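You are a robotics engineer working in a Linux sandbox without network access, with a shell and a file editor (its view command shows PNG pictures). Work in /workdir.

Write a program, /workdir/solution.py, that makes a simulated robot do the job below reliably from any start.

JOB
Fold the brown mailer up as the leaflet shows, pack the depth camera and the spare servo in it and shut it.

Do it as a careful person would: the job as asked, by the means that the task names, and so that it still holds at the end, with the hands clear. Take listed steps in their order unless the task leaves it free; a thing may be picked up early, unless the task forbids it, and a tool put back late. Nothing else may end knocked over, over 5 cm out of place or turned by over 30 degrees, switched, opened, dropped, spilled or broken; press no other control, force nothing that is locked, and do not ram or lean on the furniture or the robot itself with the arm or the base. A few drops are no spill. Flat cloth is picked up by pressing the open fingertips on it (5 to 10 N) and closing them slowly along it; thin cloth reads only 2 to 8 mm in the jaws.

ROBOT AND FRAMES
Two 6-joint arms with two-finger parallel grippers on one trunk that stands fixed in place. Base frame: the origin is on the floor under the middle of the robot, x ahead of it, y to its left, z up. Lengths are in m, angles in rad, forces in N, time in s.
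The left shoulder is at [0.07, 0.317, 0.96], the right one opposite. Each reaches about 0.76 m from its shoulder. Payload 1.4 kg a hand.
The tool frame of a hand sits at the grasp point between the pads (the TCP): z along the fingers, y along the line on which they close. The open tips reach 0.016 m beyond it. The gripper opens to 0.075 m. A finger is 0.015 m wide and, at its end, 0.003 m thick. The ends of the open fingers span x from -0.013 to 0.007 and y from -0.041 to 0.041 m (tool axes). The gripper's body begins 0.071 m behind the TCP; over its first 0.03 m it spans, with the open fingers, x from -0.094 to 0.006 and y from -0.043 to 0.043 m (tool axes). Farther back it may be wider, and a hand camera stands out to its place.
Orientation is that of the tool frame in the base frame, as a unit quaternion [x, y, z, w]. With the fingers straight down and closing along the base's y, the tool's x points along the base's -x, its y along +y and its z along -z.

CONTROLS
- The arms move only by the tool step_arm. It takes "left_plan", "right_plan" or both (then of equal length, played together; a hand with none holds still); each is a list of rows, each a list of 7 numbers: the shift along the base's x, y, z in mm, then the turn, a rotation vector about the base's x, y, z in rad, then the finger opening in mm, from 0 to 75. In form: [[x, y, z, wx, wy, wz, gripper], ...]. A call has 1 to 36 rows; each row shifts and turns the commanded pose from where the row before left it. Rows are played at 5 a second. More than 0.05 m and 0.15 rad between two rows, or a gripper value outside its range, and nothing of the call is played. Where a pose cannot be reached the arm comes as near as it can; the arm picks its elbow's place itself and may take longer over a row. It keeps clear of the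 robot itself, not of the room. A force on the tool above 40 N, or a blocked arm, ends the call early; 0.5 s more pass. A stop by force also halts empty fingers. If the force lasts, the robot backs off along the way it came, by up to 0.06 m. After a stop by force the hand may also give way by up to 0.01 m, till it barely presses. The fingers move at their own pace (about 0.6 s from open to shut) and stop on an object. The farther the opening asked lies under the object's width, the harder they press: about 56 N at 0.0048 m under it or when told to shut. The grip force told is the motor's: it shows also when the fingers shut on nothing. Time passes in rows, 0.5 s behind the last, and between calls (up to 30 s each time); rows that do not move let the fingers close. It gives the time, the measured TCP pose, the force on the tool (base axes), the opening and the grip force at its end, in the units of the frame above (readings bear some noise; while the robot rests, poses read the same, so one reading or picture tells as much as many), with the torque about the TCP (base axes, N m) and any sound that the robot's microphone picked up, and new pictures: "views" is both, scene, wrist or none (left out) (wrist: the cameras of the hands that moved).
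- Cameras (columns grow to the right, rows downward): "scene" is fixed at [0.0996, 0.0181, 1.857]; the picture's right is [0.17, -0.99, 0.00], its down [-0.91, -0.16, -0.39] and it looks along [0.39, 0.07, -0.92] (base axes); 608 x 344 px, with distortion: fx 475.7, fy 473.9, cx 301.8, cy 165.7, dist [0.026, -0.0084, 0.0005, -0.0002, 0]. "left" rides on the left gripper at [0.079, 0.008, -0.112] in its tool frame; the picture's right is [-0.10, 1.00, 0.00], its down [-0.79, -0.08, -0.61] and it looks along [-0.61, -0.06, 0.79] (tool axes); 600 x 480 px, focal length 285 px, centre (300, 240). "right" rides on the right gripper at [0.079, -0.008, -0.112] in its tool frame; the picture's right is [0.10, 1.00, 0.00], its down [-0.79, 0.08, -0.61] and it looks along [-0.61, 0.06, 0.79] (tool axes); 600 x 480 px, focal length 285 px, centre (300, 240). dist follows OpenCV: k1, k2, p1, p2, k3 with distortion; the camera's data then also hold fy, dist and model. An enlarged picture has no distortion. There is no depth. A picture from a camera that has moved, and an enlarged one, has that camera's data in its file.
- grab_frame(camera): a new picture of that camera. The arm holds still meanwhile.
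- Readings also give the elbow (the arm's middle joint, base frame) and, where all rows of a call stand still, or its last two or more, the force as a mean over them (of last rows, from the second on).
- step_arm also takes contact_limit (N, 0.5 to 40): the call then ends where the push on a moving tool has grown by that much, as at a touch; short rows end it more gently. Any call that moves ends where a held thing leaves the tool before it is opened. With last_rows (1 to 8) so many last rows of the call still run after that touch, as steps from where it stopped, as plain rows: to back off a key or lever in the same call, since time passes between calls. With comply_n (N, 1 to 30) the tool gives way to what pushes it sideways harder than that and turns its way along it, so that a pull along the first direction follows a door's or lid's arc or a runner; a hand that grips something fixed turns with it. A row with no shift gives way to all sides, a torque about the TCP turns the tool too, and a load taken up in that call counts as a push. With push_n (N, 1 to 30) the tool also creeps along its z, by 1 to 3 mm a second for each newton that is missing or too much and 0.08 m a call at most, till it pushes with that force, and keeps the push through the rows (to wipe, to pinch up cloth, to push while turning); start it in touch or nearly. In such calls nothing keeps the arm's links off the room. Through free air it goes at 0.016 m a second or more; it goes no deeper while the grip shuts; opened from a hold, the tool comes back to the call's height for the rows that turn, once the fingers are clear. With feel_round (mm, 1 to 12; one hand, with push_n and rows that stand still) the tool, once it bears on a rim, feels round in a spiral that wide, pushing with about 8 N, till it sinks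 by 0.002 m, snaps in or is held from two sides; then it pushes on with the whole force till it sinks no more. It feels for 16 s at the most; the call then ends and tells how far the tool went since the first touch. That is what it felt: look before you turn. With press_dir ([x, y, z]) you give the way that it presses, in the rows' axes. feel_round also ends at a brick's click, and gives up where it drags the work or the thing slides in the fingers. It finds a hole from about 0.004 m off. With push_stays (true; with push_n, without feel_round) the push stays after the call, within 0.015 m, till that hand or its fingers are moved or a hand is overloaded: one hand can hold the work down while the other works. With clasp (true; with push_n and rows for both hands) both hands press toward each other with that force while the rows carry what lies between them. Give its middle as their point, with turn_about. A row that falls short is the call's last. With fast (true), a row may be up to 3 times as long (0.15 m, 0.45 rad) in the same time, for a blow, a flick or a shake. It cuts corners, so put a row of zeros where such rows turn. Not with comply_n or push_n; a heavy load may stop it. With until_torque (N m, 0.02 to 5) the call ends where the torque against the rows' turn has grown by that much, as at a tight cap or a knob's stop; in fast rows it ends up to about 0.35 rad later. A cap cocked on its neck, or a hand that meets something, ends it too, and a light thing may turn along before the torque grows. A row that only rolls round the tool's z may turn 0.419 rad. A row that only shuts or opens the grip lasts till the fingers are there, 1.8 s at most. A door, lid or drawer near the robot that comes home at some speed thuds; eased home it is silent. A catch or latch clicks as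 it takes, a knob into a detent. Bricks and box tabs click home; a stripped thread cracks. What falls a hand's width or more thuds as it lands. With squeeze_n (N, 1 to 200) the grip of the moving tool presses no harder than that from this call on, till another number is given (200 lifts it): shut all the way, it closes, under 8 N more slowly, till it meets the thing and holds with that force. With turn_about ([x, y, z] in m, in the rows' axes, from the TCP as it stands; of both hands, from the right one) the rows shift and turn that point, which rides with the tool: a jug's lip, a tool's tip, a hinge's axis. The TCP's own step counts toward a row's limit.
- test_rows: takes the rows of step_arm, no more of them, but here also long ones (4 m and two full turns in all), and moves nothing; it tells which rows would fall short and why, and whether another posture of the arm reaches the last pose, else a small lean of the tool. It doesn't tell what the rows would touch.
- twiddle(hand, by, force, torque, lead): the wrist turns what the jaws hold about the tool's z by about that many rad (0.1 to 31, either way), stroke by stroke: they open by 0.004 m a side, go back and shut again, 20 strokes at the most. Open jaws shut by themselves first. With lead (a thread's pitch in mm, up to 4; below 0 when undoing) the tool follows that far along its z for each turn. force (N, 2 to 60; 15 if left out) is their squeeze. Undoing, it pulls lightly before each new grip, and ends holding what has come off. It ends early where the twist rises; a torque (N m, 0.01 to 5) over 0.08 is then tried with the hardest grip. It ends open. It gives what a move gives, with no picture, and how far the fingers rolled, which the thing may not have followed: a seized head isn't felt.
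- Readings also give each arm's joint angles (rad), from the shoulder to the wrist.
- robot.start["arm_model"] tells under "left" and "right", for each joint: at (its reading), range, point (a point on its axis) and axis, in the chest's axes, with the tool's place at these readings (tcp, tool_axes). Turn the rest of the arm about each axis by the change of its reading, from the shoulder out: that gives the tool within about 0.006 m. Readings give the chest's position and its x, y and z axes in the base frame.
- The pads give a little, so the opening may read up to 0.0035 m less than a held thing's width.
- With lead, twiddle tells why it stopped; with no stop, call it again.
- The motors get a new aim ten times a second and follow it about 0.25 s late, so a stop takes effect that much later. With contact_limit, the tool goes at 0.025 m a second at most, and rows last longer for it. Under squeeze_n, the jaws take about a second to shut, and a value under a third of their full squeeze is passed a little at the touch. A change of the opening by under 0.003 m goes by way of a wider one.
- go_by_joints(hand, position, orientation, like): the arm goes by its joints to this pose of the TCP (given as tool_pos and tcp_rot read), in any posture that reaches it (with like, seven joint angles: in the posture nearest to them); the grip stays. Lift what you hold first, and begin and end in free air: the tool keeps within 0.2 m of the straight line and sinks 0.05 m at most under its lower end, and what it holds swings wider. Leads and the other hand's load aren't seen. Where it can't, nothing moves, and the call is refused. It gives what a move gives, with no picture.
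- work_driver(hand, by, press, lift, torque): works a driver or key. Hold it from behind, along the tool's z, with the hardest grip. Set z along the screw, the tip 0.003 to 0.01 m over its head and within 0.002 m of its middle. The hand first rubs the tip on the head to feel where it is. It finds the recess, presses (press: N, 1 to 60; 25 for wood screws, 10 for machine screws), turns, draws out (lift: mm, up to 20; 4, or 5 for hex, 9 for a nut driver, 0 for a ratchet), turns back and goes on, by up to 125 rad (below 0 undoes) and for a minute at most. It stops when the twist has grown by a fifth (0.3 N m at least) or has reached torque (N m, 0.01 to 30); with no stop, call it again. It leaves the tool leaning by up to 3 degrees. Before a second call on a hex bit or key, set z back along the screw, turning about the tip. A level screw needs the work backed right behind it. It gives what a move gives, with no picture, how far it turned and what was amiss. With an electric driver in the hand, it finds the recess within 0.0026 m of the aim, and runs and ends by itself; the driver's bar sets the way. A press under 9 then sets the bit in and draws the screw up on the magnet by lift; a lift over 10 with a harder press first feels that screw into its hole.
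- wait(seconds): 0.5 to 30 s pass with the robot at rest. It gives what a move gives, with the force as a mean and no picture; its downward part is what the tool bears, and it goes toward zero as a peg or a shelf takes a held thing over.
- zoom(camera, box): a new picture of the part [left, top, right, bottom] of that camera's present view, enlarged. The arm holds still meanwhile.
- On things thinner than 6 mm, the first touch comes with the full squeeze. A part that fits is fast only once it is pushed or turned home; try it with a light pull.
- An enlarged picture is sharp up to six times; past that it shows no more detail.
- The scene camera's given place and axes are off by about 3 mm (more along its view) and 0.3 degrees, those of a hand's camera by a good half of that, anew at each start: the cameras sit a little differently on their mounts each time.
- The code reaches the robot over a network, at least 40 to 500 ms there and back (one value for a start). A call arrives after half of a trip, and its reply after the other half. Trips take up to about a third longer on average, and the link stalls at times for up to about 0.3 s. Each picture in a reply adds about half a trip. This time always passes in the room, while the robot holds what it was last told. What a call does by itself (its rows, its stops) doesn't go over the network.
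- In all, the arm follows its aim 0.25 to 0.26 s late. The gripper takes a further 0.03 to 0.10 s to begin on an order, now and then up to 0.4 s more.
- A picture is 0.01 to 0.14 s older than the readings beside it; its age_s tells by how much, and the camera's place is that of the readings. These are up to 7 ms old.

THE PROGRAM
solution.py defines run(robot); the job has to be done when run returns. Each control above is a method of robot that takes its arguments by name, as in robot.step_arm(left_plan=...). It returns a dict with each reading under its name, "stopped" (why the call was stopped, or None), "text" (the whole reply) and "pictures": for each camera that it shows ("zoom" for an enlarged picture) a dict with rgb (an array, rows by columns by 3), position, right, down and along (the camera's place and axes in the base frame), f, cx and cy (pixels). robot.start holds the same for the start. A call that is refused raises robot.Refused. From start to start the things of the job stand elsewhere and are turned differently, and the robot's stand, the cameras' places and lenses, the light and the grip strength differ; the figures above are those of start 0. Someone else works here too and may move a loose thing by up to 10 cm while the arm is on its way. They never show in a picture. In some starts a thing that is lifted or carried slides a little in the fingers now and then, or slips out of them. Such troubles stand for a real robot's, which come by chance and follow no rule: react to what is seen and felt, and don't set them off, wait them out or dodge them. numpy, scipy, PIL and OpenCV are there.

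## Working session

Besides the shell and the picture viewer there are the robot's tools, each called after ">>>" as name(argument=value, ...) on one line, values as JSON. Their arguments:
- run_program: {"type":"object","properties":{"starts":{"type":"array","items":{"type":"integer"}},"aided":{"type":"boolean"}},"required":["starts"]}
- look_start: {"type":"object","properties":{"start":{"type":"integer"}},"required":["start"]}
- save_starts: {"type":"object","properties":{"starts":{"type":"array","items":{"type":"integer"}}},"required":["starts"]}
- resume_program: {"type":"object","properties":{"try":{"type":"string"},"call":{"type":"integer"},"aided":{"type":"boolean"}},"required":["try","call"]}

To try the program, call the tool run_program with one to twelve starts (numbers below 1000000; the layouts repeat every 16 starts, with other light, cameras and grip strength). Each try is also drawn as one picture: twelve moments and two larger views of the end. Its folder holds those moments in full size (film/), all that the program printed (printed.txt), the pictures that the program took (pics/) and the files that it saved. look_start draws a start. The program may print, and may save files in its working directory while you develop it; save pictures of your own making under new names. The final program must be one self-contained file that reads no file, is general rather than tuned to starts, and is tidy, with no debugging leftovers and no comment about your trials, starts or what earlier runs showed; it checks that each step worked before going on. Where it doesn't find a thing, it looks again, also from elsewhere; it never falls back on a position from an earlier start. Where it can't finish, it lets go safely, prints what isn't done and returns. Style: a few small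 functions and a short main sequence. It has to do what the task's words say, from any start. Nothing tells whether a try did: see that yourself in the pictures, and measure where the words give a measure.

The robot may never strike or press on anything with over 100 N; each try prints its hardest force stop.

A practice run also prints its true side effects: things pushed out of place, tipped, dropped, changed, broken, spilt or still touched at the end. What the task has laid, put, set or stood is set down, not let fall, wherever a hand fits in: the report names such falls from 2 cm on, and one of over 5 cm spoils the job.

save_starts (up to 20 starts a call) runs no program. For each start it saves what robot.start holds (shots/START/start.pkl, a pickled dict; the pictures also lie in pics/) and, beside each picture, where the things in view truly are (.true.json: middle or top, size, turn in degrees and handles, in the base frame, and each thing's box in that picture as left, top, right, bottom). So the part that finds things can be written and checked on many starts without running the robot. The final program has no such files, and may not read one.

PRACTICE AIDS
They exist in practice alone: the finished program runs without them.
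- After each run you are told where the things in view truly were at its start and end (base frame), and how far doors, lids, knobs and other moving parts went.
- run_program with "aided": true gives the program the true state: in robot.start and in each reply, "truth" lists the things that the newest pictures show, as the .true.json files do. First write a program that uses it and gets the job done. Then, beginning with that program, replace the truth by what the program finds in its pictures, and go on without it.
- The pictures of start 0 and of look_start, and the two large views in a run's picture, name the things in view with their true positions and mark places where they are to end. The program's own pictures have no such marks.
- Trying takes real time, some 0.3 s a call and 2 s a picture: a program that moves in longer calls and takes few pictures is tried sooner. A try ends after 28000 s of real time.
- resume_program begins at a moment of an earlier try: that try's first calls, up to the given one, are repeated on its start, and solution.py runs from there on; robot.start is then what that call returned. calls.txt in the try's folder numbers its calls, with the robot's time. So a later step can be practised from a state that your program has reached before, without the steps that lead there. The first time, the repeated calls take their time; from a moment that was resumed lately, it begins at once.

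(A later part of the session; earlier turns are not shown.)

```bash
cd /workdir && cat src/g_steps.py src/h_close.py src/i_main.py
```

```text
# ---------------------------------------------------------------- folding

KINKS = {"front": ((-22, -44), -Y, 67.8), "flap": ((0, 203), Y, 63)}


def kink(rig, box, near, panel):
    """Pinch a flat panel from behind its crease to its edge and roll the hand, so that the edge stays off the table."""
    spot, away, width = KINKS[panel]
    arm, attitude = rig.arm(near * away[1]), facing(180, 5)
    finger = -np.sign(attitude[:, 1] @ away)

    def at(height, roll, opening=width, force=0):
        pivot, offset = np.array([*spot, CARD + height]), finger * opening / 2
        tool = box.place(turn(np.cross(away, Z), roll, pivot) @ tip_at(pivot, attitude, offset), near)
        return arm.pushing(tool, -force * Z, near * offset)

    rig.move({arm: [(at(60, -2, 74), 74), at(5, -2, 74)]}, rest=2)
    rig.move({arm: [at(-2, -2.5, 74)]}, speed=3, rest=2)
    rig.move({arm: [(at(-2, -2.5), width - 1)]}, rest=4, squeeze_n=12)
    rig.move({arm: [at(-1, -2.8, force=20)]}, speed=3, rest=1)
    rig.move({arm: [(arm.aim, 45)]}, rest=3)
    for rolls in ((1, 4, 8, 12), (16, 20, 25), (30, 35, 40)):
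        rig.move({arm: [at(-1, roll, force=20) for roll in rolls]})
    rig.move({arm: [(arm.aim, 75)]}, rest=2)
    rig.move({arm: [at(0, 40, 70), at(10, 40, 70), at(70, 10, 75)]}, speed=15, squeeze_n=200)


def fold_back(rig, box, near, angle):
    holder, pusher = rig.arm(-near), rig.arm(near)
    hold, *way_out = [box.place(tip_at((0, y, z), facing(90, 47, -90)), near)
                      for y, z in ((-14, 4), (-24, 9), (-125, 40), (-185, 45))]
    above, before, under = [box.place(tip_at((0, y, z), facing(270, 57, 90)), near)
                            for y, z in ((285, 50), (278, 3.5), (252, 3.5))]

    def by_flap(fold, bend, gap=0):
        folds = {"back": fold, "lid": bend, "flap": box.folds["flap"] + bend / 2}
        return box.place(touching(folds, "flap", (0, 253), facing(270, 57, 90), gap), near)

    def at(fold, gap=-2):
        tilt, way = np.interp(fold, (45, 90, 130), (78, 55, 35)), np.interp(fold, (45, 90), (122, 110))
        return on_panel(box, "back", fold, (0, way), facing(270, tilt, 90), gap, near)

    rig.move({pusher: [(above, 0), before]})
    hold_down(rig, holder, hold, 15)
    rig.move({pusher: [under]}, speed=5)
    rig.move({pusher: [by_flap(fold, min(fold * 0.8, 10)) for fold in range(5, 96, 5)]}, speed=15, rest=20)
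    rig.move({pusher: [by_flap(fold, 0, max(0, 15 - fold / 4)) for fold in range(100, 30, -10)]}, speed=25)
    rig.move({pusher: [drawn_back(at(43, 8), 60), at(43, 8)]})
    rig.move({pusher: [at(fold) for fold in np.linspace(50, 132, 9)]}, speed=12, rest=10)
    rig.move({holder: [hold, *way_out]}, speed=20)
    rig.move({pusher: [pusher.pushing(at(angle), -6 * Z)]}, speed=4)
    insist(rig, pusher, at(angle))
    rig.move({pusher: [at(fold, 0) for fold in np.arange(angle - 5, 75, -10)] + [at(72, 8), drawn_back(at(72, 8), 70)]}, speed=20)


def fold_front(rig, box, near, angle):
    holder, pusher = rig.arm(near), rig.arm(-near)
    *way_in, hold = [box.place(tip_at(place, rotation(6 * X) @ facing(180, 13, 3)), near)
                     for place in ((130, 130, 190), (150, 50, 190), (110, -25, 140), (35, 20, 4))]
    above, before, under = [box.place(tip_at((-22, y, z), facing(90, 57, -90)), near)
                            for y, z in ((-135, 50), (-122, 3.5), (-101, 3.5))]

    def at(fold, gap=-2):
        return on_panel(box, "front", fold, (-22, -102), facing(90, 57, -90), gap, near)

    rig.move({pusher: [(above, 0), before], holder: [(tool, 0) for tool in way_in]})
    hold_down(rig, holder, hold, 20)
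    rig.move({pusher: [under]}, speed=5)
    for folds in np.array_split(np.linspace(20, angle, 13), 3):
        rig.move({pusher: [at(fold) for fold in folds]}, speed=12)
    insist(rig, pusher, at(angle))
    rig.move({pusher: [at(fold, 0) for fold in np.arange(angle - 5, 75, -10)] + [at(72, 8), drawn_back(at(72, 8), 90)]}, speed=20)
    rig.move({holder: [hold, drawn_back(hold, 10), drawn_back(hold, 95), *way_in[::-1]]})


EAR_ATTITUDES = {"front ear": {0: (121, 31, -69), 160: (204, 45, -20)},
                 "back ear": {0: (200, 58, 52), 55: (137, 58, 60), 110: (118, 59, 47), 170: (127, 48, -15)}}


def fold_ear(rig, box, ear, side, angle):
    arm, start = rig.arm(side), box.folds[ear, side]

    def at(fold, gap=0):
        return on_panel(box, (ear, side), fold, (115, -91) if ear == "front ear" else (116, 76),
                        keyed(fold, EAR_ATTITUDES[ear]), gap, side)

    rig.move({arm: [(drawn_back(at(start, 18), 60), 0)]}, rest=1)
    rig.move({arm: [at(start, 16)]}, speed=20, rest=1)
    for folds in np.array_split(np.linspace(start, angle, 15), 3):
        rig.move({arm: [at(fold) for fold in folds]}, speed=8, spin=2)
    insist(rig, arm, at(angle))
    rig.move({arm: [at(fold) for fold in np.arange(angle - 10, 90, -15)] + [at(85, 10), raised(at(85, 25), 70)]}, speed=20, spin=4)


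def fold_ears(rig, box, side, goal):
    holder = rig.arm(-side)
    take(rig, holder, front_grasp(box, -side))
    box = box.folded({"front": 84})
    grasp = front_grasp(box, -side)
    rig.move({holder: [grasp, holder.pushing(grasp, -8 * Z)]}, speed=4, spin=2)
    fold_ear(rig, box.folded({"back": 85}), "back ear", side, 172)
    fold_ear(rig, box, "front ear", side, 163)
    box = box.folded({"front": 89})
    rig.move({holder: [holder.pushing(front_grasp(box, -side), -8 * Z)]}, speed=4, spin=2)
    box = carry(rig, holder, box, front_grasp(box, -side), goal)
    let_go(rig, holder, front_grasp(box, -side))
    return box


def on_side(box, side, folds, spot, tilt, opening=None):
    """Pose and opening with the inner finger on the inner wall; unless told, the other backs the outer wall."""
    frames = Mailer(np.eye(4), zip((("outer", 1), ("top", 1), ("inner", 1)), folds)).frames()
    place = apply(frames["inner", 1], (spot, -5, -1))
    if opening is None:
        opening = (85.5 - place[0]) / cos(tilt)
    return box.place(tip_at(place, rotation(Y * tilt) @ facing(90, min(36, folds[0] * 0.7)), opening / 2), side), opening


def raise_side(rig, box, side):
    holder, arm, grasp = rig.arm(-side), rig.arm(side), lid_grasp(box, -side)

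    def at(fold, spot=195):
        return on_side(box, side, (fold, min(9, fold), min(8, fold)), spot, 57, 0)[0]

    rig.move({arm: [(raised(at(0, 232), 60), 0), raised(at(0, 232), 17)]})
    take(rig, holder, grasp, 50, 70)
    rig.move({holder: [raised(turn(box.pose[:3, 1], -7 * side, box.pose[:3, 3]) @ grasp, 22)],
              arm: [raised(at(0, 232), 7)]}, speed=10, spin=3, rest=1)
    rig.move({arm: [raised(at(0), 7)]}, speed=15)
    rig.move({arm: [at(12)], holder: [raised(grasp, -1)]}, speed=6, spin=2)
    rig.move({arm: [at(fold) for fold in range(20, 91, 10)]}, speed=12, spin=2, rest=20)
    rig.move({arm: [at(fold) for fold in range(80, 29, -10)] + [at(30, 235), raised(at(30, 235), 50)]}, speed=20, spin=4)
    let_go(rig, holder, grasp, 50, 70)


def seat_tab(rig, arm, tool):
    """Squeeze the rolled wall shut and stroke it down with a light grip till its tab clicks."""
    rig.heard = ""
    for squeeze in (14, 18, 22):
        rig.move({arm: [(arm.aim, 20), tool]}, speed=3, rest=3, squeeze_n=200)
        rig.move({arm: [(tool, 0)]}, rest=20)
        rig.move({arm: [tool]}, rest=4, squeeze_n=squeeze)
        rig.move({arm: [arm.pushing(tool, -(squeeze + 4) * Z)]}, speed=2, rest=10)
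        if "click" in rig.heard:
            break
    rig.move({arm: [(arm.pose, 0), (arm.pose, 30)]}, speed=4, rest=4)
    rig.move({arm: [drawn_back(tool, 70)]}, speed=20, squeeze_n=200)


def roll_side(rig, box, side):
    holder, arm = rig.arm(-side), rig.arm(side)
    slack, upright, eased = [raised(lid_grasp(box.folded({"back": fold, "lid": 0}), -side), -1)
                             for fold in (87 if box.folds["inner", -side] > 80 else 82, 92, 90)]

    def at(*key):
        return on_side(box, side, *key)

    rig.move({arm: [at((40, 0, 0), 270, 57, 0), at((25, 0, 0), 245, 57, 0), at((25, 0, 0), 205, 57, 0)]})
    take(rig, holder, lid_grasp(box, -side), 50, 70)
    rig.move({holder: [slack]}, speed=6, spin=2)
    rig.move({arm: [at((fold, 8, 7), 195, 57, 0) for fold in range(40, 91, 10)]}, speed=12, spin=2)
    rig.move({arm: [at((90, 28, 12), 185, 45, 0), at((90, 43, 12), 180, 35, 55), at((90, 63, 12), 178, 35, 55)]}, speed=8, spin=2)
    rig.move({holder: [upright]}, speed=6, spin=2)
    rig.move({arm: [at((90, 88, 12), 178, 33, 48), at((90, 105, 15), 178, 25)]}, speed=5, spin=2, rest=20)
    rig.move({arm: [at((90, 98, 40), 190, 10), at((90, 95, 55), 194, 0)], holder: [upright, eased]}, speed=6, spin=3)
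    rig.move({arm: [at((90, 90, 70), 198, 0)]}, speed=3, rest=3)
    seat_tab(rig, arm, at((90, 90, 90), 193, 0)[0])
    let_go(rig, holder, eased, 50, 70)


# ---------------------------------------------------------------- shutting

WING_ATTITUDES = {0: (213, 52, 35), 80: (160, 52, 40), 156: (125, 60, 25)}
FLAP_ATTITUDES = {60: (80, 30, 0), 185: (88, 58, -25)}


def top_grasp(box, side, panel="lid"):
    """The pose of the hand of that side where it grips the flap, or the lid across the flap."""
    spot, slant = ((24, 195, 1.5), 50) if panel == "lid" else ((10, 232, 1.5), 49)
    frame = Mailer(np.eye(4), box.folds).frames()[panel]
    return box.pose @ mirrored(frame @ tip_at(spot, axes((-sin(slant), -cos(slant), 0), X)), side)


def fold_wing(rig, box, side, angle, goal):
    holder, arm = rig.arm(-side), rig.arm(side)
    take(rig, holder, top_grasp(box, -side), 50, 80)
    box = carry(rig, holder, box, top_grasp(box, -side), goal)

    def at(fold, gap=0):
        return on_panel(box, ("wing", side), fold, (114, 172), keyed(fold, WING_ATTITUDES), gap, side)

    start = box.folds["wing", side]
    rig.move({arm: [(drawn_back(at(start, 18), 60), 0)]}, rest=1)
    rig.move({arm: [at(start, 16)]}, speed=20, rest=1)
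    for folds in np.array_split(np.linspace(start, angle, 15), 3):
        rig.move({arm: [at(fold) for fold in folds]}, speed=8, spin=2)
    insist(rig, arm, at(angle))
    rig.move({arm: [at(fold) for fold in np.arange(angle - 10, 80, -15)] + [at(75, 10), drawn_back(at(75, 25), 60)]}, speed=20, spin=4)
    let_go(rig, holder, top_grasp(box, -side), 50, 68)
    return box


def fold_flap(rig, box, angle, goal):
    holder, arm, start = rig.right, rig.left, box.folds["flap"]

    def at(fold, lean=0):
        return top_grasp(box.folded({"flap": fold, "lid": box.folds["lid"] - lean}), -1, "flap")

    grasp = front_grasp(box, 1)
    take(rig, holder, grasp)
    rig.move({holder: [holder.pushing(grasp, -8 * Z)]}, speed=4)
    take(rig, arm, at(start), 45, 60)
    rig.move({arm: [at(start + (angle - start) * part, 30 * part) for part in np.linspace(0, 1, 12)]}, speed=8, spin=3, rest=25)
    rig.move({arm: [at(angle - (angle - 60) * part, 30 - 35 * part) for part in np.linspace(0, 1, 6)]}, speed=8, spin=3)
    let_go(rig, arm, at(60, -5), 25, 60)
    box = carry(rig, holder, box, grasp, goal)
    let_go(rig, holder, front_grasp(box, 1), retreat=190)
    return box


def on_lid(box, fold, gap=0):
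    """The open hand with one fingertip on the lid and, once that is half shut, the other behind the back wall."""
    def tip(angle):
        return apply(Mailer(np.eye(4), {"back": 91, "lid": angle}).frames()["lid"], (0, 173, -4 - gap))

    line = unit(tip(max(fold, 40)) - (0, 55, 54))
    fingers = cos(35) * np.cross(X, line) - sin(35) * X
    attitude = axes(fingers, X)
    return box.pose @ tip_at(tip(fold), attitude, 36.5 * np.sign(attitude[:, 1] @ line))


def on_flap(box, lid, fold, gap=0):
    return on_panel(box.folded({"back": 91, "lid": lid}), "flap", fold, (0, np.interp(lid, (30, 72), (252, 243))),
                    keyed(lid + fold, FLAP_ATTITUDES), gap)


def shut_lid(rig, box):
    presser, guide, flap = rig.right, rig.left, box.folds["flap"]
    lid = box.folds["lid"] + 1.7 * (box.folds["back"] - 91)
    rig.move({presser: [(drawn_back(on_lid(box, lid, 16), 45), 70), on_lid(box, lid, 14)],
              guide: [(drawn_back(on_flap(box, lid, flap, 18), 50), 0), on_flap(box, lid, flap, 14)]}, rest=1)
    for start, end in pairwise([(lid, flap), (max(lid, 20), 100), (max(lid, 40), 117), (52, 119), (62, 119), (72, 113)]):
        lag = pose(np.clip(guide.aim[:3, 3] - guide.pose[:3, 3], -8, 8))
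        way = np.linspace(start, end, 6)
        rig.move({guide: [lag @ on_flap(box, *folds) for folds in way], presser: [on_lid(box, folds[0]) for folds in way]},
                 speed=5, spin=2, rest=1)
    rig.move({presser: [on_lid(box, 78)]}, speed=4, spin=2, rest=1)
    rig.move({guide: [drawn_back(on_flap(box, 72, 113), 20), raised(drawn_back(on_flap(box, 72, 113), 35), 50)]}, speed=8)
    rig.move({presser: [on_lid(box, fold) for fold in (82, 86, 91)]}, speed=4, spin=2)
    rig.move({presser: [on_lid(box, 91, -6)]}, speed=4, rest=35)
    rig.move({presser: [on_lid(box, 90), drawn_back(on_lid(box, 90), 80)]}, speed=8)


# ---------------------------------------------------------------- the job

# folds tells, for each panel that a step moves, the least angle that will do and the usual one.
Step = namedtuple("Step", "title station action arguments folds")


def station(rig, x, y, yaw, beyond, before=78):
    """A pose for the mailer about x ahead, with that much free table beyond and before it."""
    near, far = rig.free_strip
    return pose((max(min(x, far - beyond), near + before), y, TABLE)) @ turn(Z, yaw)


def flat_station(rig, near):
    """Where the blank lies with its lid toward the hand of the near side."""
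    return station(rig, 385, 80 * near, -90 - 90 * near, 235)


def tray_steps(rig, near):
    flat, square = flat_station(rig, near), station(rig, 385, 0, -90, 215)
    askew = {side: station(rig, 420, 0, -90 - 26 * side, 165) for side in SIDES}

    def ears(wall, usual):
        return {(wall + " ear", side): (-90, usual) for side in SIDES}

    yield Step("lift the front wall", flat, kink, (near, "front"), {"front": (8, 16)})
    yield Step("lift the tuck flap", flat, kink, (near, "flap"), {"flap": (8, 16)})
    yield Step("fold the back wall", flat, fold_back, (near, 144), {"back": (72, 85), **ears("back", -11)})
    yield Step("fold the front wall", flat, fold_front, (near, 157), {"front": (82, 91), **ears("front", -30)})
    for side, after in ((near, askew[-near]), (-near, square)):
        yield Step("fold the ears", askew[side], fold_ears, (side, after),
                   {"back": (55, 70), ("back ear", side): (85, 95), ("front ear", side): (85, 95)})
    for side in SIDES:
        yield Step("raise the side walls", square, raise_side, (side,), {"back": (55, 79), ("outer", side): (35, 48)})
    for side in SIDES:
        yield Step("roll the side walls in", station(rig, 410, 0, -90, 185), roll_side, (side,),
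                   {("outer", side): (80, 90), ("top", side): (60, 82), ("inner", side): (70, 97)})


def lid_steps(rig):
    for side in (-1, 1):
        yield Step("fold the lid's wings", None, fold_wing, (side, 152, station(rig, 372, 40 * side, -90 - 18 * side, 200, 35)),
                   {("wing", side): (82, 90)})
    shutting = station(rig, 390, 10, -145, 210)
    yield Step("fold the tuck flap", station(rig, 380, 15, -112, 200, 52), fold_flap, (110, shutting), {"flap": (48, 62)})
    yield Step("shut the lid", shutting, shut_lid, (), {"back": (80, 91), "lid": (80, 87), "flap": (80, 92)})


def persist(rig, attempt, tries=4):
    """Repeat an attempt till it tells of success."""
    trouble = "it doesn't stay as it should"
    for _ in range(tries):
        try:
            if attempt():
                return
        except Failed as failure:
            trouble = failure
            back_off(rig)
    raise Failed(trouble)


class Job:
    """The mailer as last seen, and the steps that change it."""

    def __init__(self, rig):
        self.rig, self.box, self.near, self.title = rig, None, 1, "find the mailer"

    def lay_out(self):
        rig = self.rig
        self.box = survey(rig, find_blank(rig))
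        self.near = 1 if self.box.pose[0, 0] < 0 else -1
        self.title = "make room for folding"
        for item in ITEMS:
            persist(rig, lambda: put_aside(rig, self.box, item), 6)
        self.box = observe(rig, self.box)
        self.do(Step("lay the mailer out", flat_station(rig, self.near), survey, (), {}))

    def do(self, step):
        def attempt():
            nonlocal seen
            if not seen:
                self.box = observe(self.rig, self.box, step.folds)
            seen = False
            if step.station is not None:
                self.box = bring(self.rig, self.box, step.station)
            expected = step.action(self.rig, self.box, *step.arguments) or self.box
            self.box = observe(self.rig, expected.folded({name: usual for name, (_, usual) in step.folds.items()}), step.folds)
            seen = True
            return all(self.box.folds[name] >= least for name, (least, _) in step.folds.items())

        self.title, seen = step.title, True
        persist(self.rig, attempt)

    def pack(self, item):
        def attempt():
            self.box = bring(self.rig, observe(self.rig, self.box), station(self.rig, 410, 0, -95, 185))
            return pack(self.rig, self.box, item)

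        self.title = f"pack the {item.name}"
        persist(self.rig, attempt, 7)
        self.box = observe(self.rig, self.box)


def run(robot):
    job = Job(Rig(robot))
    try:
        job.lay_out()
        for step in tray_steps(job.rig, job.near):
            job.do(step)
        for item in ITEMS:
            job.pack(item)
        for step in lid_steps(job.rig):
            job.do(step)
        print("The mailer is folded, packed and shut.")
    except (Failed, robot.Refused) as trouble:
        print(f"Not done: could not {job.title} ({trouble}); the later steps are left undone.")
        back_off(job.rig)
```

```bash
cd /workdir && cat src/y_dev.py tools/build.py tools/last.sh tools/ed.py tools/lib.py; ls tools; ls runs | tail -8; df -h . | tail -1; nproc
```

```text
# ================= DEV ONLY
import pickle,traceback,sys
np.set_printoptions(precision=1,suppress=True,linewidth=200)
def mlog(*a):
    with open('moves.txt','a') as f: print(*a,file=f)
def log(*a):
    mlog(*a)
    with open('log.txt','a') as f: print(*a,file=f)
SHORT={'left lid wing':'Lw','right lid wing':'Rw','lid':'lid','tuck flap':'flap','back wall':'B','front wall':'F','left back ear':'LB','right back ear':'RB','left front ear':'LF','right front ear':'RF','left outer wall':'Lo','right outer wall':'Ro','left wall top':'Lt','right wall top':'Rt','left inner wall':'Li','right inner wall':'Ri'}
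LONG={'lid':'lid','flap':'flap','B':'back','F':'front',**{a+k:(n,s) for a,s in(('L',-1),('R',1)) for k,n in dict(w='wing',B='back ear',F='front ear',o='outer',t='top',i='inner').items()}}
def tthing(r,name='brown mailer'):
    for t in r.get('truth',[]):
        if t['name']==name:return pose([t['centre'][0]*1000,t['centre'][1]*1000,740])@turn(Z,t['yaw']+90*(name=='spare servo')),t
    return None,None
def tang(r):
    T={SHORT[x['name'][13:]]:x for x in r.get('truth',[]) if 'now' in x and x['name'][13:] in SHORT};A={k:round(x['now'],1) for k,x in T.items()};B=tthing(r)[0]
    if B is not None:
        for w,ks,sg in(('B',('LB','RB'),1),('F',('LF','RF'),-1)):
            for k in ks:
                if w not in A and k in T:a=np.array(T[k]['axis'])@B[:3,:3];a*=np.sign(a[2]+.01*sg*a[1]);A[w]=round(np.degrees(np.arctan2(a[2],sg*a[1])),1)
        if 'B' not in A and 'lid' in T:p=apply(inv(B),np.array(T['lid']['pivot'])*1000);A['B']=round(np.degrees(np.arctan2(p[2]-1.5,p[1]-51.5)),1)
    return A
class G: B=None;A={};shown={};lastB=None;items={};k=0;rec=[];ck={}
class Proxy:
    def __init__(s,robot,n=0): s.robot=robot;s.start=s.last=robot.start;s.n=n;s.Refused=robot.Refused;s.time=robot.start.get('time',0)
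    def __getattr__(s,k):
        def f(**kw):
            s.n+=1;r=getattr(s.robot,k)(**kw);s.last=r;s.time=r.get('time',s.time);G.A.update(tang(r))
            if tthing(r)[1]:G.B=tthing(r)[0]
            for n in('spare servo','depth camera'):
                if tthing(r,n)[1]:G.items[n[-5:]]=tthing(r,n)
            ex=[l for l in r['text'].split('\n') if l and not any(k in l for k in('tool_pos','tcp_rot','force:','moment','opening','joint angles','elbow','chest','time:','joints allow','stops so far'))]
            if ex and k not in('zoom','grab_frame'):log(s.n,'!!',' '.join(ex)[:200])
            return r
        return f
def hook(owner,name):
    def deco(f):
        old=owner[name] if isinstance(owner,dict) else getattr(owner,name);new=lambda *a,**k:f(old,*a,**k)
        owner.__setitem__(name,new) if isinstance(owner,dict) else setattr(owner,name,new)
    return deco
def P3(T): return '(%.0f %.0f %.0f)'%(T[0,3],T[1,3],heading(T[:,0]))
def E3(T,B,per=360): d=difference(T,B);return 'e(%.0f %.0f %.0f)'%(d[0],d[1],wrap(d[5],per))
@hook(Rig,'look')
def _(old,rig,arm):
    v=old(rig,arm);v.meta=dict(n=G.p.n,pic={k:x for k,x in G.p.last['pictures'][arm.name].items() if k!='rgb'},pose=v.pose,arm=arm.name,joints=arm.joints,tool=arm.pose,B=G.B,A=dict(G.A),items=dict(G.items),png=cv2.imencode('.png',G.p.last['pictures'][arm.name]['rgb'])[1]);G.rec.append(v.meta);return v
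@hook(Rig,'move')
def _(old,rig,paths,*a,**k):
    try:old(rig,paths,*a,**k)
    finally:
        B,t=tthing(G.p.last);o=[G.p.n,sys._getframe(2).f_code.co_name[:9]];F=G.B if G.B is not None else G.job.box.pose if G.job.box else np.eye(4)
        for a in paths:
            f=a.force@F[:3,:3];o+=[a.name[0]+'(%.0f %.0f %.0f)'%tuple(apply(inv(F)@a.pose,TIP))+('F(%.0f %.0f %.0f)'%tuple(f) if norm(f)>7 else '')+('g%.1f'%a.opening if .3<a.opening<74 else '')]
        if t:
            d=difference(B,G.lastB if G.lastB is not None else B);G.lastB=B
            if abs(d).max()>1.5:o+=['d(%.0f %.0f %.0f)'%(*(d[:3]@B[:3,:3])[:2],d[5])]
            if t['tilt']:o+=['tilt%d'%t['tilt']]
        for n,v in sorted(G.A.items()):
            if abs(v-G.shown.get(n,0))>1.2:o+=['%s=%.0f'%(n,v)];G.shown[n]=v
        mlog(*o)
@hook(globals(),'interpret')
def _(old,M,V,doubtful):
    S,mf=old(M,V,doubtful);V[-1].meta.update(M=(M.pose,M.folds),doubtful=list(doubtful),S=(S.pose,S.folds))
    log(G.p.n,' see',P3(S.pose),E3(S.pose,G.B) if G.B is not None else '','mf%.2f'%mf,*['%s=%.0f'%(k,S.folds[n])+('/%.0f'%G.A[k] if k in G.A else '') for k,n in LONG.items() if n in doubtful or k in G.A and abs(S.folds[n]-G.A[k])>(4 if type(n) is str else 9)]);return S,mf
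@hook(globals(),'learn_errors')
def _(old,arms,surveys):
    P,m=old(arms,surveys);log(G.p.n,' learn',E3(P,G.B) if G.B is not None else '',len(m),'med %.1f max %.1f'%(np.median(m),m.max()));mlog(*[a.error for a in arms]);return P,m
@hook(globals(),'free_strip')
def _(old,*V): r=old(*V);log('  strip',*r);return r
@hook(globals(),'match')
def _(old,v,item,places):
    P=old(v,item,places);v.meta.update(item=item.name,places=places);t=G.items.get(item.name[-5:])
    (log if P is not None or len(places)<4 else mlog)(G.p.n,' ',item.name,'-' if P is None else P3(P)+(E3(P,t[0],360 if item is SERVO else 180)+('tilt%d'%t[1]['tilt'] if t[1].get('tilt') else '') if t else ''));return P
@hook(globals(),'back_off')
def _(old,rig): log(G.p.n,'FAILED',sys.exc_info()[1]);old(rig)
class Stop(Exception): pass
def staged(name):
    @hook(Job,name)
    def _(old,job,*a):
        G.job=job
        if getattr(G,'busy',0):return old(job,*a)
        G.k+=1;rig=job.rig
        if CK and G.k<=CK['k']:
            if G.k==1:job.box=Mailer(*CK['box']);job.near=CK['near'];G.A.update(CK['A']);G.shown.update(CK['A'])
            return
        if G.k>UNTIL:raise Stop
        G.busy=1;old(job,*a);G.busy=0
        rig.move({rig.left:[rig.left.aim]})
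        G.ck[G.k]=pickle.dumps(dict(k=G.k,n=G.p.n,arms=[a.__dict__ for a in rig.arms],strip=rig.free_strip,box=(job.box.pose,job.box.folds),near=job.near,A=G.A));log(G.p.n,'== %d'%G.k,job.title,'t=%.0f'%G.p.time)
for _n in('lay_out','do','pack'):staged(_n)
@hook(Rig,'__init__')
def _(old,rig,robot):
    if not CK:return old(rig,robot)
    rig.robot=robot;rig.left,rig.right=rig.arms=Arm.__new__(Arm),Arm.__new__(Arm);rig.heard='';rig.surveys=[];rig.free_strip=CK['strip']
    for a,d in zip(rig.arms,CK['arms']):a.__dict__=d
@hook(globals(),'run')
def _(old,robot):
    global CK
    CK=pickle.loads(bytes.fromhex(RESUME)) if RESUME else None
    G.p=Proxy(robot,CK['n'] if CK else 0)
    try: old(G.p)
    except Stop: pass
    except Exception: log(traceback.format_exc()[-450:]);print('EXC')
    finally: pickle.dump(G.rec,open('rec.pkl','wb'));pickle.dump(G.ck,open('ck.pkl','wb'));log('end t=%.0f'%G.p.time)
#!/usr/bin/env python3
"""build.py final | build.py UNTIL [RUNNUMBER STAGE]"""
import sys,glob,pickle,os
os.chdir('/workdir');fin=sys.argv[1]=='final'
src=''.join(open(f).read() for f in sorted(glob.glob('src/[a-%s]_*.py'%('x' if fin else 'y'))))
if not fin:
    src+='\nUNTIL=%s\n'%sys.argv[1]
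    if os.path.exists('exp/patch.py'):src+=open('exp/patch.py').read();print('WITH PATCH')
    if len(sys.argv)>2:
        run=glob.glob('runs/%03d_*'%int(sys.argv[2]))[0];b=pickle.load(open(run+'/ck.pkl','rb'))[int(sys.argv[3])]
        print('resume',run[5:],'call',pickle.loads(b)['n']);src+=f'RESUME={b.hex()!r}\n'
    else: src+='RESUME=None\n'
compile(src,'s','exec');open('solution.py','w').write(src)
cd /workdir; for d in $(ls -d runs/* | tail -${1:-1}); do echo "## $d"; cut -c1-${2:-220} $d/log.txt; done
def ed(name,*pairs):
    import glob
    f=glob.glob('/workdir/src/%s*.py'%name)[0] if '/' not in name else '/workdir/'+name;s=open(f).read()
    for a,b in zip(pairs[::2],pairs[1::2]):
        if isinstance(a,tuple):
            i=s.index(a[0]);j=s.index(a[1],i+1) if a[1] else len(s);s=s[:i]+b+s[j:]
        else:
            assert a in s,(name,a);s=s.replace(a,b)
    open(f,'w').write(s)
import sys,pickle,glob,os,json
for _f in sorted(glob.glob('/workdir/src/[a-x]_*.py')):exec(compile(open(_f).read(),_f,'exec'))
np.set_printoptions(precision=1,suppress=True,linewidth=200)
def tbox(r):
    t=[x for x in r['truth'] if x['name']=='brown mailer'][0]
    return pose([t['centre'][0]*1000,t['centre'][1]*1000,740])@turn(Z,t['yaw'])
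def load(p): return pickle.load(open(p,'rb'))
def grid(I,cols,out='v/a.png',scale=1):
    h=max(i.shape[0] for i in I);w=max(i.shape[1] for i in I);M=np.zeros((h*-(-len(I)//cols),w*cols,3),np.uint8)
    for k,i in enumerate(I):M[k//cols*h:k//cols*h+i.shape[0],k%cols*w:k%cols*w+i.shape[1]]=np.clip(i,0,255)
    if scale!=1:M=cv2.resize(M,None,fx=scale,fy=scale,interpolation=cv2.INTER_AREA)
    cv2.imwrite('/workdir/'+out,M[:,:,::-1])
def RV(r): return View({**r['pic'],'rgb':cv2.imdecode(r['png'],1)},r['pose'],r['tool'])
def REC(run,start): return {r['n']:r for r in load('/workdir/runs/%03d_start%d/rec.pkl'%(run,start))}
LONG={'lid':'lid','flap':'flap','B':'back','F':'front',**{a+k:(n,s) for a,s in(('L',-1),('R',1)) for k,n in dict(w='wing',B='back ear',F='front ear',o='outer',t='top',i='inner').items()}}
def TM(r): return Mailer(r['B'],{LONG[k]:v for k,v in r['A'].items()})
def layer(l): return np.dstack([l*127+128]*3)
def overlay(v,solids,hand=True):
    im=np.clip(v.rgb,0,255).astype('u1').copy()
    for s in solids:cv2.polylines(im,[cv2.convexHull(np.round(v.project(s)*8).astype('i4'))],1,(255,0,0),1,cv2.LINE_AA,3)
    if hand:cv2.drawContours(im,cv2.findContours(1-v.clear,1,1)[0],-1,(0,255,0),1)
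    return im
build.py
calib.py
calib2.py
d1.py
d2.py
d3.py
d4.py
d5.py
design.py
dry.py
ed.py
last.sh
lib.py
mont.py
p1.py
p2.py
p3.py
p4.py
p5.py
p6.py
p7.py
p8.py
plan.py
rect.py
t1.py
t2.py
top.py
top2.py
v1.py
v2.py
v3.py
v4.py
v5.py
v6.py
050_start11
051_start11
052_start2
052_start6
053_start0
053_start2
053_start5
053_start6
/dev/vda        252G  2.4G   79G   3% /
2
```

```bash
cd /workdir && cat tools/dry.py tools/plan.py; cat runs/053_start6/log.txt | cut -c1-200 | head -70; ls exp; ls start0/pics; ls runs/053_start6
```

```text
exec(open('/workdir/tools/plan.py').read())
EDGE={2:350,**dict.fromkeys((0,9,11,14),300),**dict.fromkeys((4,7,8,13,15),250),**dict.fromkeys((1,3,6,10),200),5:150,12:150}
def truth(s):
    T={t['name']:t for f in glob.glob('/workdir/shots/%d/pics/*true.json'%s) for t in json.load(open(f))['things']}
    return {n[-5:]:pose([T[n]['centre'][0]*1000,T[n]['centre'][1]*1000,740])@turn(Z,T[n]['yaw']+90*(n=='spare servo')) for n in('brown mailer','spare servo','depth camera')}
class Dry(Rig):
    def __init__(s,n):
        S=load('/workdir/shots/%d/start.pkl'%n);s.left,s.right=s.arms=Arm(S,'left'),Arm(S,'right');s.rows=[];s.n=0;s.heard='';s.T=truth(n)
        s.free_strip=(EDGE[n],{5:575,12:610}.get(n,EDGE[n]+450))
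    def look(s,a):return None
    def play(s,rows,opt):
        g=f=sys._getframe(2);s.n+=1
        while g and not isinstance(B:=g.f_locals.get('box',g.f_locals.get('blank')),Mailer):g=g.f_back
        for i in range(len(next(iter(rows.values())))):
            for a in rows:a.row_to(*rows[a][i]);a.joints=a.aim_joints+1e-6;a.opening=max(a.grip,2.5)
            s.rows.append((('%s:%d'%(f.f_code.co_name,f.f_lineno),s.n,B),{k:(s.arm(k).aim,s.arm(k).grip) for k in SIDES}))
        s.heard='click'
    def report(s,before,after,limit=0.5):
        by={};out=[]
        for tag,h in s.rows:by.setdefault(tag,[]).append(h)
        last=''
        for (tag,_,box),H in by.items():
            box=box or before;panels=last[:4]=='obse' or tag[:4] in('obse','lies','poin','pack','pick');last=tag
            F=FR(box.folds) if panels else []
            K=[(F,{k:(inv(box.pose)@T,g,{'x':0}) for k,(T,g) in h.items()}) for h in H[::-max(1,len(H)//12)]]
            w=[x for x in worst(K,[box.pose],s.free_strip[1]+15-box.pose[0,3]) if x[0]<limit]
            if w and fmt(w,1)[-2:] not in ''.join(out[-1:]):out+=['%s[%d] %s'%(tag,len(K),fmt(w,3))]
        s.rows=[];return out
Arm.pushing=lambda s,t,f,finger=0:t
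def observe(rig,box,doubtful=()):
    rig.move({a:[(beside(a,box),75)] for a in rig.arms});return box
def find(rig,item):
    point_at(rig,item.side,np.array([420,-item.side*350,TABLE]));return rig.T[item.name[-5:]]
def parking_place(rig,item,place,box):
    P=pose((max(rig.free_strip[0]+85,380),-item.side*max(425,295-item.side*box.middle()[1]),TABLE));point_at(rig,item.side,P[:3,3]);rig.T[item.name[-5:]]=P@turn(Z,-50*(item is SERVO));return P
match=lambda v,i,p:p[0];check_grip=lambda *a:0
def survey(rig,blank):
    n=''
    for vp in SURVEY:
        goals={a:beside(a,blank,*vp) for a in rig.arms}
        arms=[a for a in goals if a.reaches(goals[a])];n+=''.join(a.name[0] for a in arms)+' '
        rig.move({a:[(goals[a] if a in arms else a.aim,75)] for a in goals},speed=40)
    if n.count('lr')<len(SURVEY):print('  survey',n)
    return observe(rig,blank)
def find_blank(rig):
    rig.move({a:[(aside(a),75)] for a in rig.arms});return Mailer(rig.T['ailer'])
def dry(n,full=True):
    print('layout',n);r=Dry(n);j=Job(r)
    def go(f,*a):
        b=j.box or Mailer(r.T['ailer']);f(*a)
        for l in r.report(b,j.box):print('  ',j.title[-12:],l)
    go(j.lay_out)
    if full:
        for st in tray_steps(r,j.near):go(j.do,st)
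        for it in ITEMS:go(j.pack,it)
        for st in lid_steps(r):go(j.do,st)
if __name__=='__main__':
    for a in sys.argv[1:]:
        try:dry(int(a.rstrip('f')),a[-1]=='f')
        except Failed as e:print('  FAILED',e)
exec(open('/workdir/tools/lib.py').read())
from scipy.spatial import cKDTree
DT=np.array([cv2.distanceTransform((~m).astype('u1'),cv2.DIST_L2,5)/2 for m in PANEL_MAPS])
def boxpts(lo,hi,s=9):
    g=np.stack(np.meshgrid(*[np.linspace(a,b,max(2,int((b-a)/s)+2)) for a,b in zip(lo,hi)]),-1).reshape(-1,3)
    return g[((g==lo)|(g==hi)).any(1)]
_C={}
def cloud(g):
    g=round(g)
    if g not in _C:
        P=[]
        for z in np.arange(16,-61,-4):
            x0=np.interp(-z,[-16,0,20,37,44,49],[-4,-20,-38,-58,-75,-93]);t=np.interp(-z,[-15,0,15,28,42],[2.5,4.5,8,15,32]);t=min(t,max(46-g/2,24))
            for x in np.linspace(x0,6.5,int((6.5-x0)/9)+2):
                for y in(g/2,g/2+t):P+=[(x,y,z),(x,-y,z)]
        P=[np.array(P),boxpts((-94,-43,-100),(6,43,-62),12),boxpts((0,-10,-128),(76,10,-112),12),boxpts((72,-20,-135),(98,20,-105),12)]
        P+=[np.array([(-44+r*cos(a),r*sin(a),z) for z,r in((-115,30),(-130,30),(-145,38),(-165,42),(-185,38),(-200,20)) for a in range(0,360,24)])]
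        _C[g]=np.vstack(P)
    return _C[g]
def ori(az,tilt,roll=0):
    """fingers point toward azimuth az (box frame), tilt from vertical; roll 0: camera on the low/back side"""
    return axes([cos(az)*sin(tilt),sin(az)*sin(tilt),-cos(tilt)],np.array([-cos(az)*cos(tilt),-sin(az)*cos(tilt),-sin(tilt)]))@rotation(Z*roll)
def H(p,R,at=(1,0,16)): return pose(p,R)@pose(-np.array(at,float))
def BOX(x0,y0=0,yaw=-90): return pose([x0,y0,740])@turn(Z,yaw)
def ik(T,side):
    """side -1 left. returns margins dict and arm points"""
    W=apply(T,(-44,0,-166));b=np.array([60,-side*300,960]);e=unit((W-b)*[1,1,0]);z=T[:3,2];l=np.cross(Z,e)
    u=unit(z-l*(z@l));p3=W-74*u;s=b+20*e;d=norm(p3-s)
    el=np.degrees(np.arctan2((p3-s)[2],(p3-s)@e));dd=min(d,515.9)
    up=el+np.degrees(np.arccos((264**2+dd**2-252**2)/(2*264*dd)));p2=s+264*(e*cos(up)+Z*sin(up))
    fe=np.degrees(np.arctan2((p3-p2)[2],(p3-p2)@e));j4=wrap(fe-np.degrees(np.arctan2(u[2],u@e))-13.8)
    a4=np.cross(u,l);j6=np.degrees(np.arctan2(np.cross(-a4,T[:3,0])@-z,-a4@T[:3,0]));j5=np.degrees(np.arcsin(z@l))
    pts=np.array([p2+(p3-p2)*t for t in np.linspace(0,1,8)]+[p3+a4*45,W+a4*55,W])
    return dict(reach=(505-d)/2,near=d-115,j4=88-abs(j4),j5=78-abs(j5),j6=118-abs(j6)),pts,(j4,j5,j6)
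def pdist(M,P,names=None):
    out={}
    for i,(n,f) in enumerate(M.frames().items() if isinstance(M,Mailer) else M):
        q=(P-f[:3,3])@f[:3,:3];s=(q[:,:2]-MAP_ORIGIN)*2+.5;c=np.clip(s,0,(879,799))
        out[n]=np.hypot(DT[i,c[:,1].astype(int),c[:,0].astype(int)]+norm(s-c,axis=1)/2,np.maximum(abs(q[:,2]-1.5)-1.5,0))
    return out
def margins(key,boxes,leaf=None):
    """key: (frames, {side:(T_box,grip,{panel:tiplen})})"""
    F,hands=key;m={};C={}
    def put(k,v): m[k]=min(m.get(k,1e9),v)
    for s,(T,g,touch) in hands.items():
        c=cloud(g);P=C[s]=apply(T,c);depth=16-c[:,2];h='LR'[s>0]
        scale=np.clip(depth/50,.35,1)
        for n,d in pdist(F,P).items():put(h+str(n).replace("'",'').replace(' ',''),((d-1)/scale)[depth>=abs(touch.get(n,0))].min())
        for n,f in F:
            if n==next(iter(touch),0) and g<5:put(h+'face',np.degrees(np.arcsin(-np.sign(touch[n])*f[:3,2]@T[:3,2]))+3)
        put(h+'table',(P[:,2]/scale)[depth>=30].min())
    for B in boxes:
        A={}
        for s,(T,g,touch) in hands.items():
            r,pts,_=ik(B@T,s);h='LR'[s>0];W=apply(B,C[s][::3]);A[s]=np.vstack([W,pts]),np.r_[np.zeros(len(W)),np.full(len(pts),36)]
            for k,v in r.items():put(h+k,v)
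            for n,d in pdist(F,apply(inv(B),pts)).items():put(h+'wrist',d.min()-40)
            P,R=A[s];cam=np.r_[cloud(g)[::3,0]>20,np.zeros(len(pts),bool)];put(h+'body',(np.hypot(np.maximum(P[:,0]-150,0),np.maximum(P[:,2]-855,0))+np.minimum(np.maximum(P[:,0]-150,P[:,2]-855),0)-R-np.where(cam,14,30)).min());put(h+'base',np.hypot(W[:,0]-60,W[:,1]+s*300).min()-125)
            if leaf:put(h+'leaf',(np.hypot(np.maximum(B[0,3]+leaf-P[:,0],0),np.maximum(P[:,2]-960,0))-R).min())
        if len(A)==2:put('arms',(norm(A[1][0][:,None]-A[-1][0],axis=2)-A[1][1][:,None]-A[-1][1]).min()-15)
    return m
def FR(folds): return list(Mailer(np.eye(4),folds).frames().items())
def worst(keys,boxes,leaf=None,cut=-1e9):
    m={}
    for i,k in enumerate(keys):
        for n,v in margins(k,boxes,leaf).items():
            if v<m.get(n,(1e9,))[0]:m[n]=(v,i)
        if min(m.values())[0]<cut:break
    return sorted((v,n,i) for n,(v,i) in m.items())
def fmt(w,n=5): return ' '.join('%s@%d=%.0f'%(k,i,v) for v,k,i in w[:n])
def search(make,lo,hi,boxes,leaf=None,n=300,top=3,seed=0,it=120):
    rng=np.random.default_rng(seed);lo,hi=np.array(lo,float),np.array(hi,float)
    def f(x,cut=-1e9):
        w=worst(make(*x),boxes,leaf,cut);return -3*np.log(sum(np.exp(-v/3) for v,_,_ in w)),w
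    R=[];cut=-1e9
    for _ in range(n):
        x=rng.uniform(lo,hi);R.append((*f(x,cut),x));R=sorted(R,key=lambda r:-r[0])[:top]
        if len(R)==top:cut=R[-1][0]
    for s,w,x in R:
        for k in range(it):
            y=np.clip(x+rng.normal(size=len(x))*(hi-lo)*.08*(1-k/it*.85)*(rng.random(len(x))<.6),lo,hi);s2,w2=f(y,s)
            if s2>s:s,w,x=s2,w2,y
        print(x.round(),fmt(w,6))
def draw(key,eye=(150,-600,400),size=420,B=None):
    F,hands=key;eye=np.array(eye,float);C=inv(pose(eye,axes(np.array([0,20,70])-eye,np.cross(np.array([0,20,70])-eye,Z+1e-3*Y))));im=np.full((size,size,3),(120,150,190),np.uint8);items=[]
    pj=lambda P:(lambda q:(q[:,:2]/q[:,2:]*size*1.45+size/2,q[:,2]))(apply(C,P))
    for i,(n,f) in enumerate(F):
        r,c=np.nonzero(PANEL_MAPS[i,::3,::3]);u,d=pj(apply(f,np.c_[c*1.5+MAP_ORIGIN[0],r*1.5+MAP_ORIGIN[1],0*r+1.5]))
        e=cv2.erode(PANEL_MAPS[i,::3,::3].astype('u1'),np.ones((3,3)))[r,c]
        items.append((u,d,np.outer(.4+.6*e,np.array([230,190,140])*(.65+.35*abs(f[:3,2]@unit([.3,.5,.8]))))))
    for s,(T,g,_) in hands.items():
        u,d=pj(apply(T,cloud(g)));items.append((u,d,np.tile([200,0,0] if s>0 else [0,90,0],(len(d),1))))
    u,d,c=map(np.concatenate,zip(*items));o=np.argsort(-d);u=u[o].astype(int).clip(0,size-2)
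    u=(u[:,None]+np.array([(0,0),(0,1),(1,0),(1,1)])).reshape(-1,2);im[u[:,1],u[:,0]]=np.repeat(c[o],4,0)
    return im
def on(folds,panel,p): return apply(Mailer(np.eye(4),folds).frames()[panel],p)
def polish(make,x,spread,boxes,leaf=None,it=400,seed=0,bias={}):
    rng=np.random.default_rng(seed);x=np.array(x,float).ravel();spread=np.array(spread,float).ravel()
    def f(x,cut=-1e9):
        w=worst(make(*x),boxes,leaf,cut-max([0,*bias.values()]));return -3*np.log(sum(np.exp(-(v+bias.get(n,0))/3) for v,n,_ in w)),w
    s,w=f(x);print('start',fmt(w,6))
    for k in range(it):
        y=x+rng.normal(size=len(x))*spread*(1-k/it*.8)*(rng.random(len(x))<max(.25,2.5/len(x)));s2,w2=f(y,s)
        if s2>s+.01:s,w,x=s2,w2,y
    print([int(v) for v in x.round()],fmt(w,7));return x
def kk(t,ts,A): return [np.interp(t,ts,c) for c in np.reshape(A,(len(ts),-1)).T]
24  learn e(0 3 0) 14 med 1.6 max 2.7
  strip 205 670
27  see (426 -112 -18) e(0 2 0) mf0.01
31   servo (335 81 155)e(2 1 4)
35   servo (337 79 156)e(4 -1 5)
45   servo (379 424 -49)e(-1 1 1)
47   depth camera (388 -392 9)e(1 2 -0)
50  see (426 -111 -18) e(-0 3 0) mf0.03
57  see (400 -86 -6) e(1 2 1) mf0.01
64  see (396 -83 -5) e(1 3 0) mf0.01
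85  learn e(1 3 0) 14 med 1.7 max 3.1
  strip 200 670
88  see (396 -83 -4) e(1 3 1) mf0.01
91  see (396 -83 -4) e(1 3 1) mf0.01
92 == 1 lay the mailer out t=200
105  see (396 -84 -5) e(1 2 0) mf0.01 F=15/15
106 == 2 lift the front wall t=236
119  see (396 -87 -5) e(2 1 0) mf0.01 flap=15/16
120 == 3 lift the tuck flap t=271
138  see (394 -91 -4) e(-0 2 1) mf0.01 B=83/83 LB=-4/-1 RB=0/-1
139 == 4 fold the back wall t=333
146 !! stopped in row 4 (left hand): the force on the tool passed its limit at 40 N (the readings are from after the stop); the commanded pose is now the measured one
146 FAILED stopped in row 4 (left hand): the force on the tool passed its limit at 40 N (the readings are from after the stop); the commanded pose is now the measured one
153  see (394 -72 -2) e(1 1 1) mf0.01 lid=8/-1 flap=7/15 F=46/76 LF=1/-1 RF=1/-1
168  see (397 -62 2) e(1 2 0) mf0.01 lid=8/-1 flap=7/15 F=122/85 LF=-34/-8 RF=-35/-8
169 == 5 fold the front wall t=408
178  see (438 8 -64) e(0 2 0) mf0.09 F=102/85 LF=-34/-8 RF=-35/-8
208  see (420 -1 -116) e(0 2 -0) mf0.12 B=68/69 Lw=0/55 LB=184/78 LF=118/-8 RF=-35/-8
209 == 6 fold the ears t=523
238  see (387 -4 -91) e(1 3 0) mf0.12 B=78/79 Lw=0/55 LB=184/78 LF=118/-8 RB=12/13 RF=95/102
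247  see (424 0 -117) e(0 3 0) mf0.07 flap=15/11 Lw=0/55 LB=184/78 LF=118/-8
276  see (387 -5 -91) e(1 3 0) mf0.13 B=67/68 Lw=0/55 LB=184/78 LF=118/-8 RB=86/89 RF=95/103
279  see (386 -6 -91) e(-0 2 0) mf0.17 flap=15/11 B=68/68 Lw=0/55 LB=184/78 LF=118/-8 RB=79/89 RF=96/103
282  see (388 -6 -91) e(2 2 0) mf0.12 B=66/68 Lw=0/55 LB=184/78 LF=118/-8 RB=87/89 RF=95/103
282 FAILED the mailer can't be made out
287  see (387 -7 -91) e(1 1 0) mf0.13 B=68/68 Lw=0/55 LB=184/78 LF=118/-8 RB=83/89 RF=178/103
290  see (386 -5 -91) e(0 3 0) mf0.15 flap=15/11 B=68/68 Lw=0/55 LB=184/78 LF=118/-8 RB=79/89 RF=96/103
293  see (388 -6 -91) e(2 2 0) mf0.12 B=67/68 Lw=0/55 LB=184/78 LF=118/-8 RB=87/89 RF=96/103
302  see (436 -3 -117) e(1 1 0) mf0.08 Lw=0/54 LB=184/78 LF=118/-8
331  see (387 -3 -91) e(1 2 0) mf0.13 B=67/67 Lw=0/54 LB=184/78 LF=118/-8 RB=83/89 RF=96/103
334  see (386 -2 -91) e(-0 3 0) mf0.17 flap=19/11 B=68/67 Lw=0/54 LB=184/78 LF=118/-8 RB=80/89 RF=113/103
337  see (388 -3 -91) e(2 2 0) mf0.12 B=66/67 Lw=0/54 LB=184/78 LF=118/-8 RB=86/89 RF=93/103
338 == 7 fold the ears t=858
343 !! stopped in row 3 (right hand): the force on the tool passed its limit at 40 N (the readings are from after the stop); the commanded pose is now the measured one
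343 FAILED stopped in row 3 (right hand): the force on the tool passed its limit at 40 N (the readings are from after the stop); the commanded pose is now the measured one
347 !! left hand out of reach, approached as far as the arm can: row 7 (row 7: joint 4 at its end (1 is at the shoulder); short by 0.006 m and 0.0 rad)
350  see (408 -1 -90) e(1 3 1) mf0.11 B=74/74 Lw=0/54 LB=184/78 LF=118/-8 RF=93/103 Ro=1/0
355 !! stopped in row 3 (right hand): the force on the tool passed its limit at 40 N (the readings are from after the stop); the commanded pose is now the measured one
355 FAILED stopped in row 3 (right hand): the force on the tool passed its limit at 40 N (the readings are from after the stop); the commanded pose is now the measured one
362  see (414 6 -90) e(0 5 -0) mf0.09 B=76/76 Lw=0/21 LB=184/78 LF=118/-8 RF=93/103 Ro=1/0
371  see (389 -3 -91) e(1 2 0) mf0.10 Lw=0/22 LB=184/78 LF=118/-8 RF=93/103
385  see (388 -7 -90) e(1 4 -0) mf0.10 B=76/77 Lw=0/18 LB=184/78 LF=118/-8 RF=93/103 Ro=51/49
386 == 8 raise the side walls t=973
391 !! stopped in row 3 (left hand): the force on the tool passed its limit at 40 N (the readings are from after the stop); the commanded pose is now the measured one
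391 FAILED stopped in row 3 (left hand): the force on the tool passed its limit at 40 N (the readings are from after the stop); the commanded pose is now the measured one
398  see (391 -14 -94) e(1 2 0) mf0.09 B=77/77 Lw=0/19 LB=184/78 LF=118/-8 Lo=1/0 RF=93/103
412  see (395 -11 -95) e(-1 0 0) mf0.08 flap=6/10 B=77/76 Lw=0/20 LB=184/78 LF=118/-9 Lo=52/52 RF=93/103
413 == 9 raise the side walls t=1041
424 !! stopped in row 7 (right hand): the held thing left the tool; the commanded pose is now the measured one
444  see (390 -11 -95) e(1 4 -0) mf0.13 Lw=0/18 LB=184/80 LF=118/-9 Ro=64/52 Rt=82/38 Ri=97/74
447  see (388 -11 -94) e(-1 4 1) mf0.13 Lw=0/18 LB=184/80 LF=118/-9 Ro=53/52 Rt=31/38 Ri=83/74
450  see (391 -12 -95) e(2 3 -0) mf0.14 Lw=0/18 LB=184/80 LF=118/-9 Ro=52/52 Rt=-2/38 Ri=92/74
450 FAILED the mailer can't be made out
455  see (391 -13 -94) e(2 2 1) mf0.14 lid=-0/4 Lw=0/18 LB=184/80 LF=118/-9 Ro=135/52 Rt=-30/38 Ri=-1/74
458  see (388 -12 -95) e(-1 3 0) mf0.12 Lw=0/18 LB=184/80 LF=118/-9 Ro=52/52 Rt=-2/38 Ri=111/74
461  see (392 -12 -95) e(3 3 0) mf0.15 Lw=0/18 LB=184/80 LF=118/-9 Ro=61/52 Rt=-12/38 Ri=-4/74
461 FAILED the mailer can't be made out
466  see (389 -11 -95) e(-0 4 0) mf0.18 Lw=0/18 LB=184/80 LF=118/-9 Ro=54/52 Rt=40/38 Ri=-35/74
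469  see (389 -12 -94) e(0 3 1) mf0.14 Lw=0/18 LB=184/80 LF=118/-9 Ro=64/52 Rt=-1/38 Ri=64/74
472  see (392 -13 -95) e(3 2 0) mf0.14 Lw=0/18 LB=184/80 LF=118/-9 Ro=58/52 Rt=-8/38 Ri=-1/74
body.py
cal.py
e1.py
e10.py
e11.py
e2.py
e3.py
e4.py
e5.py
e6.py
e7.py
e8.py
e9.py
000_left.json
000_left.png
000_right.json
000_right.png
000_scene.json
000_scene.png
calls.txt
ck.pkl
film
film.png
log.txt
moves.txt
pics
printed.txt
rec.pkl
solution.py
```

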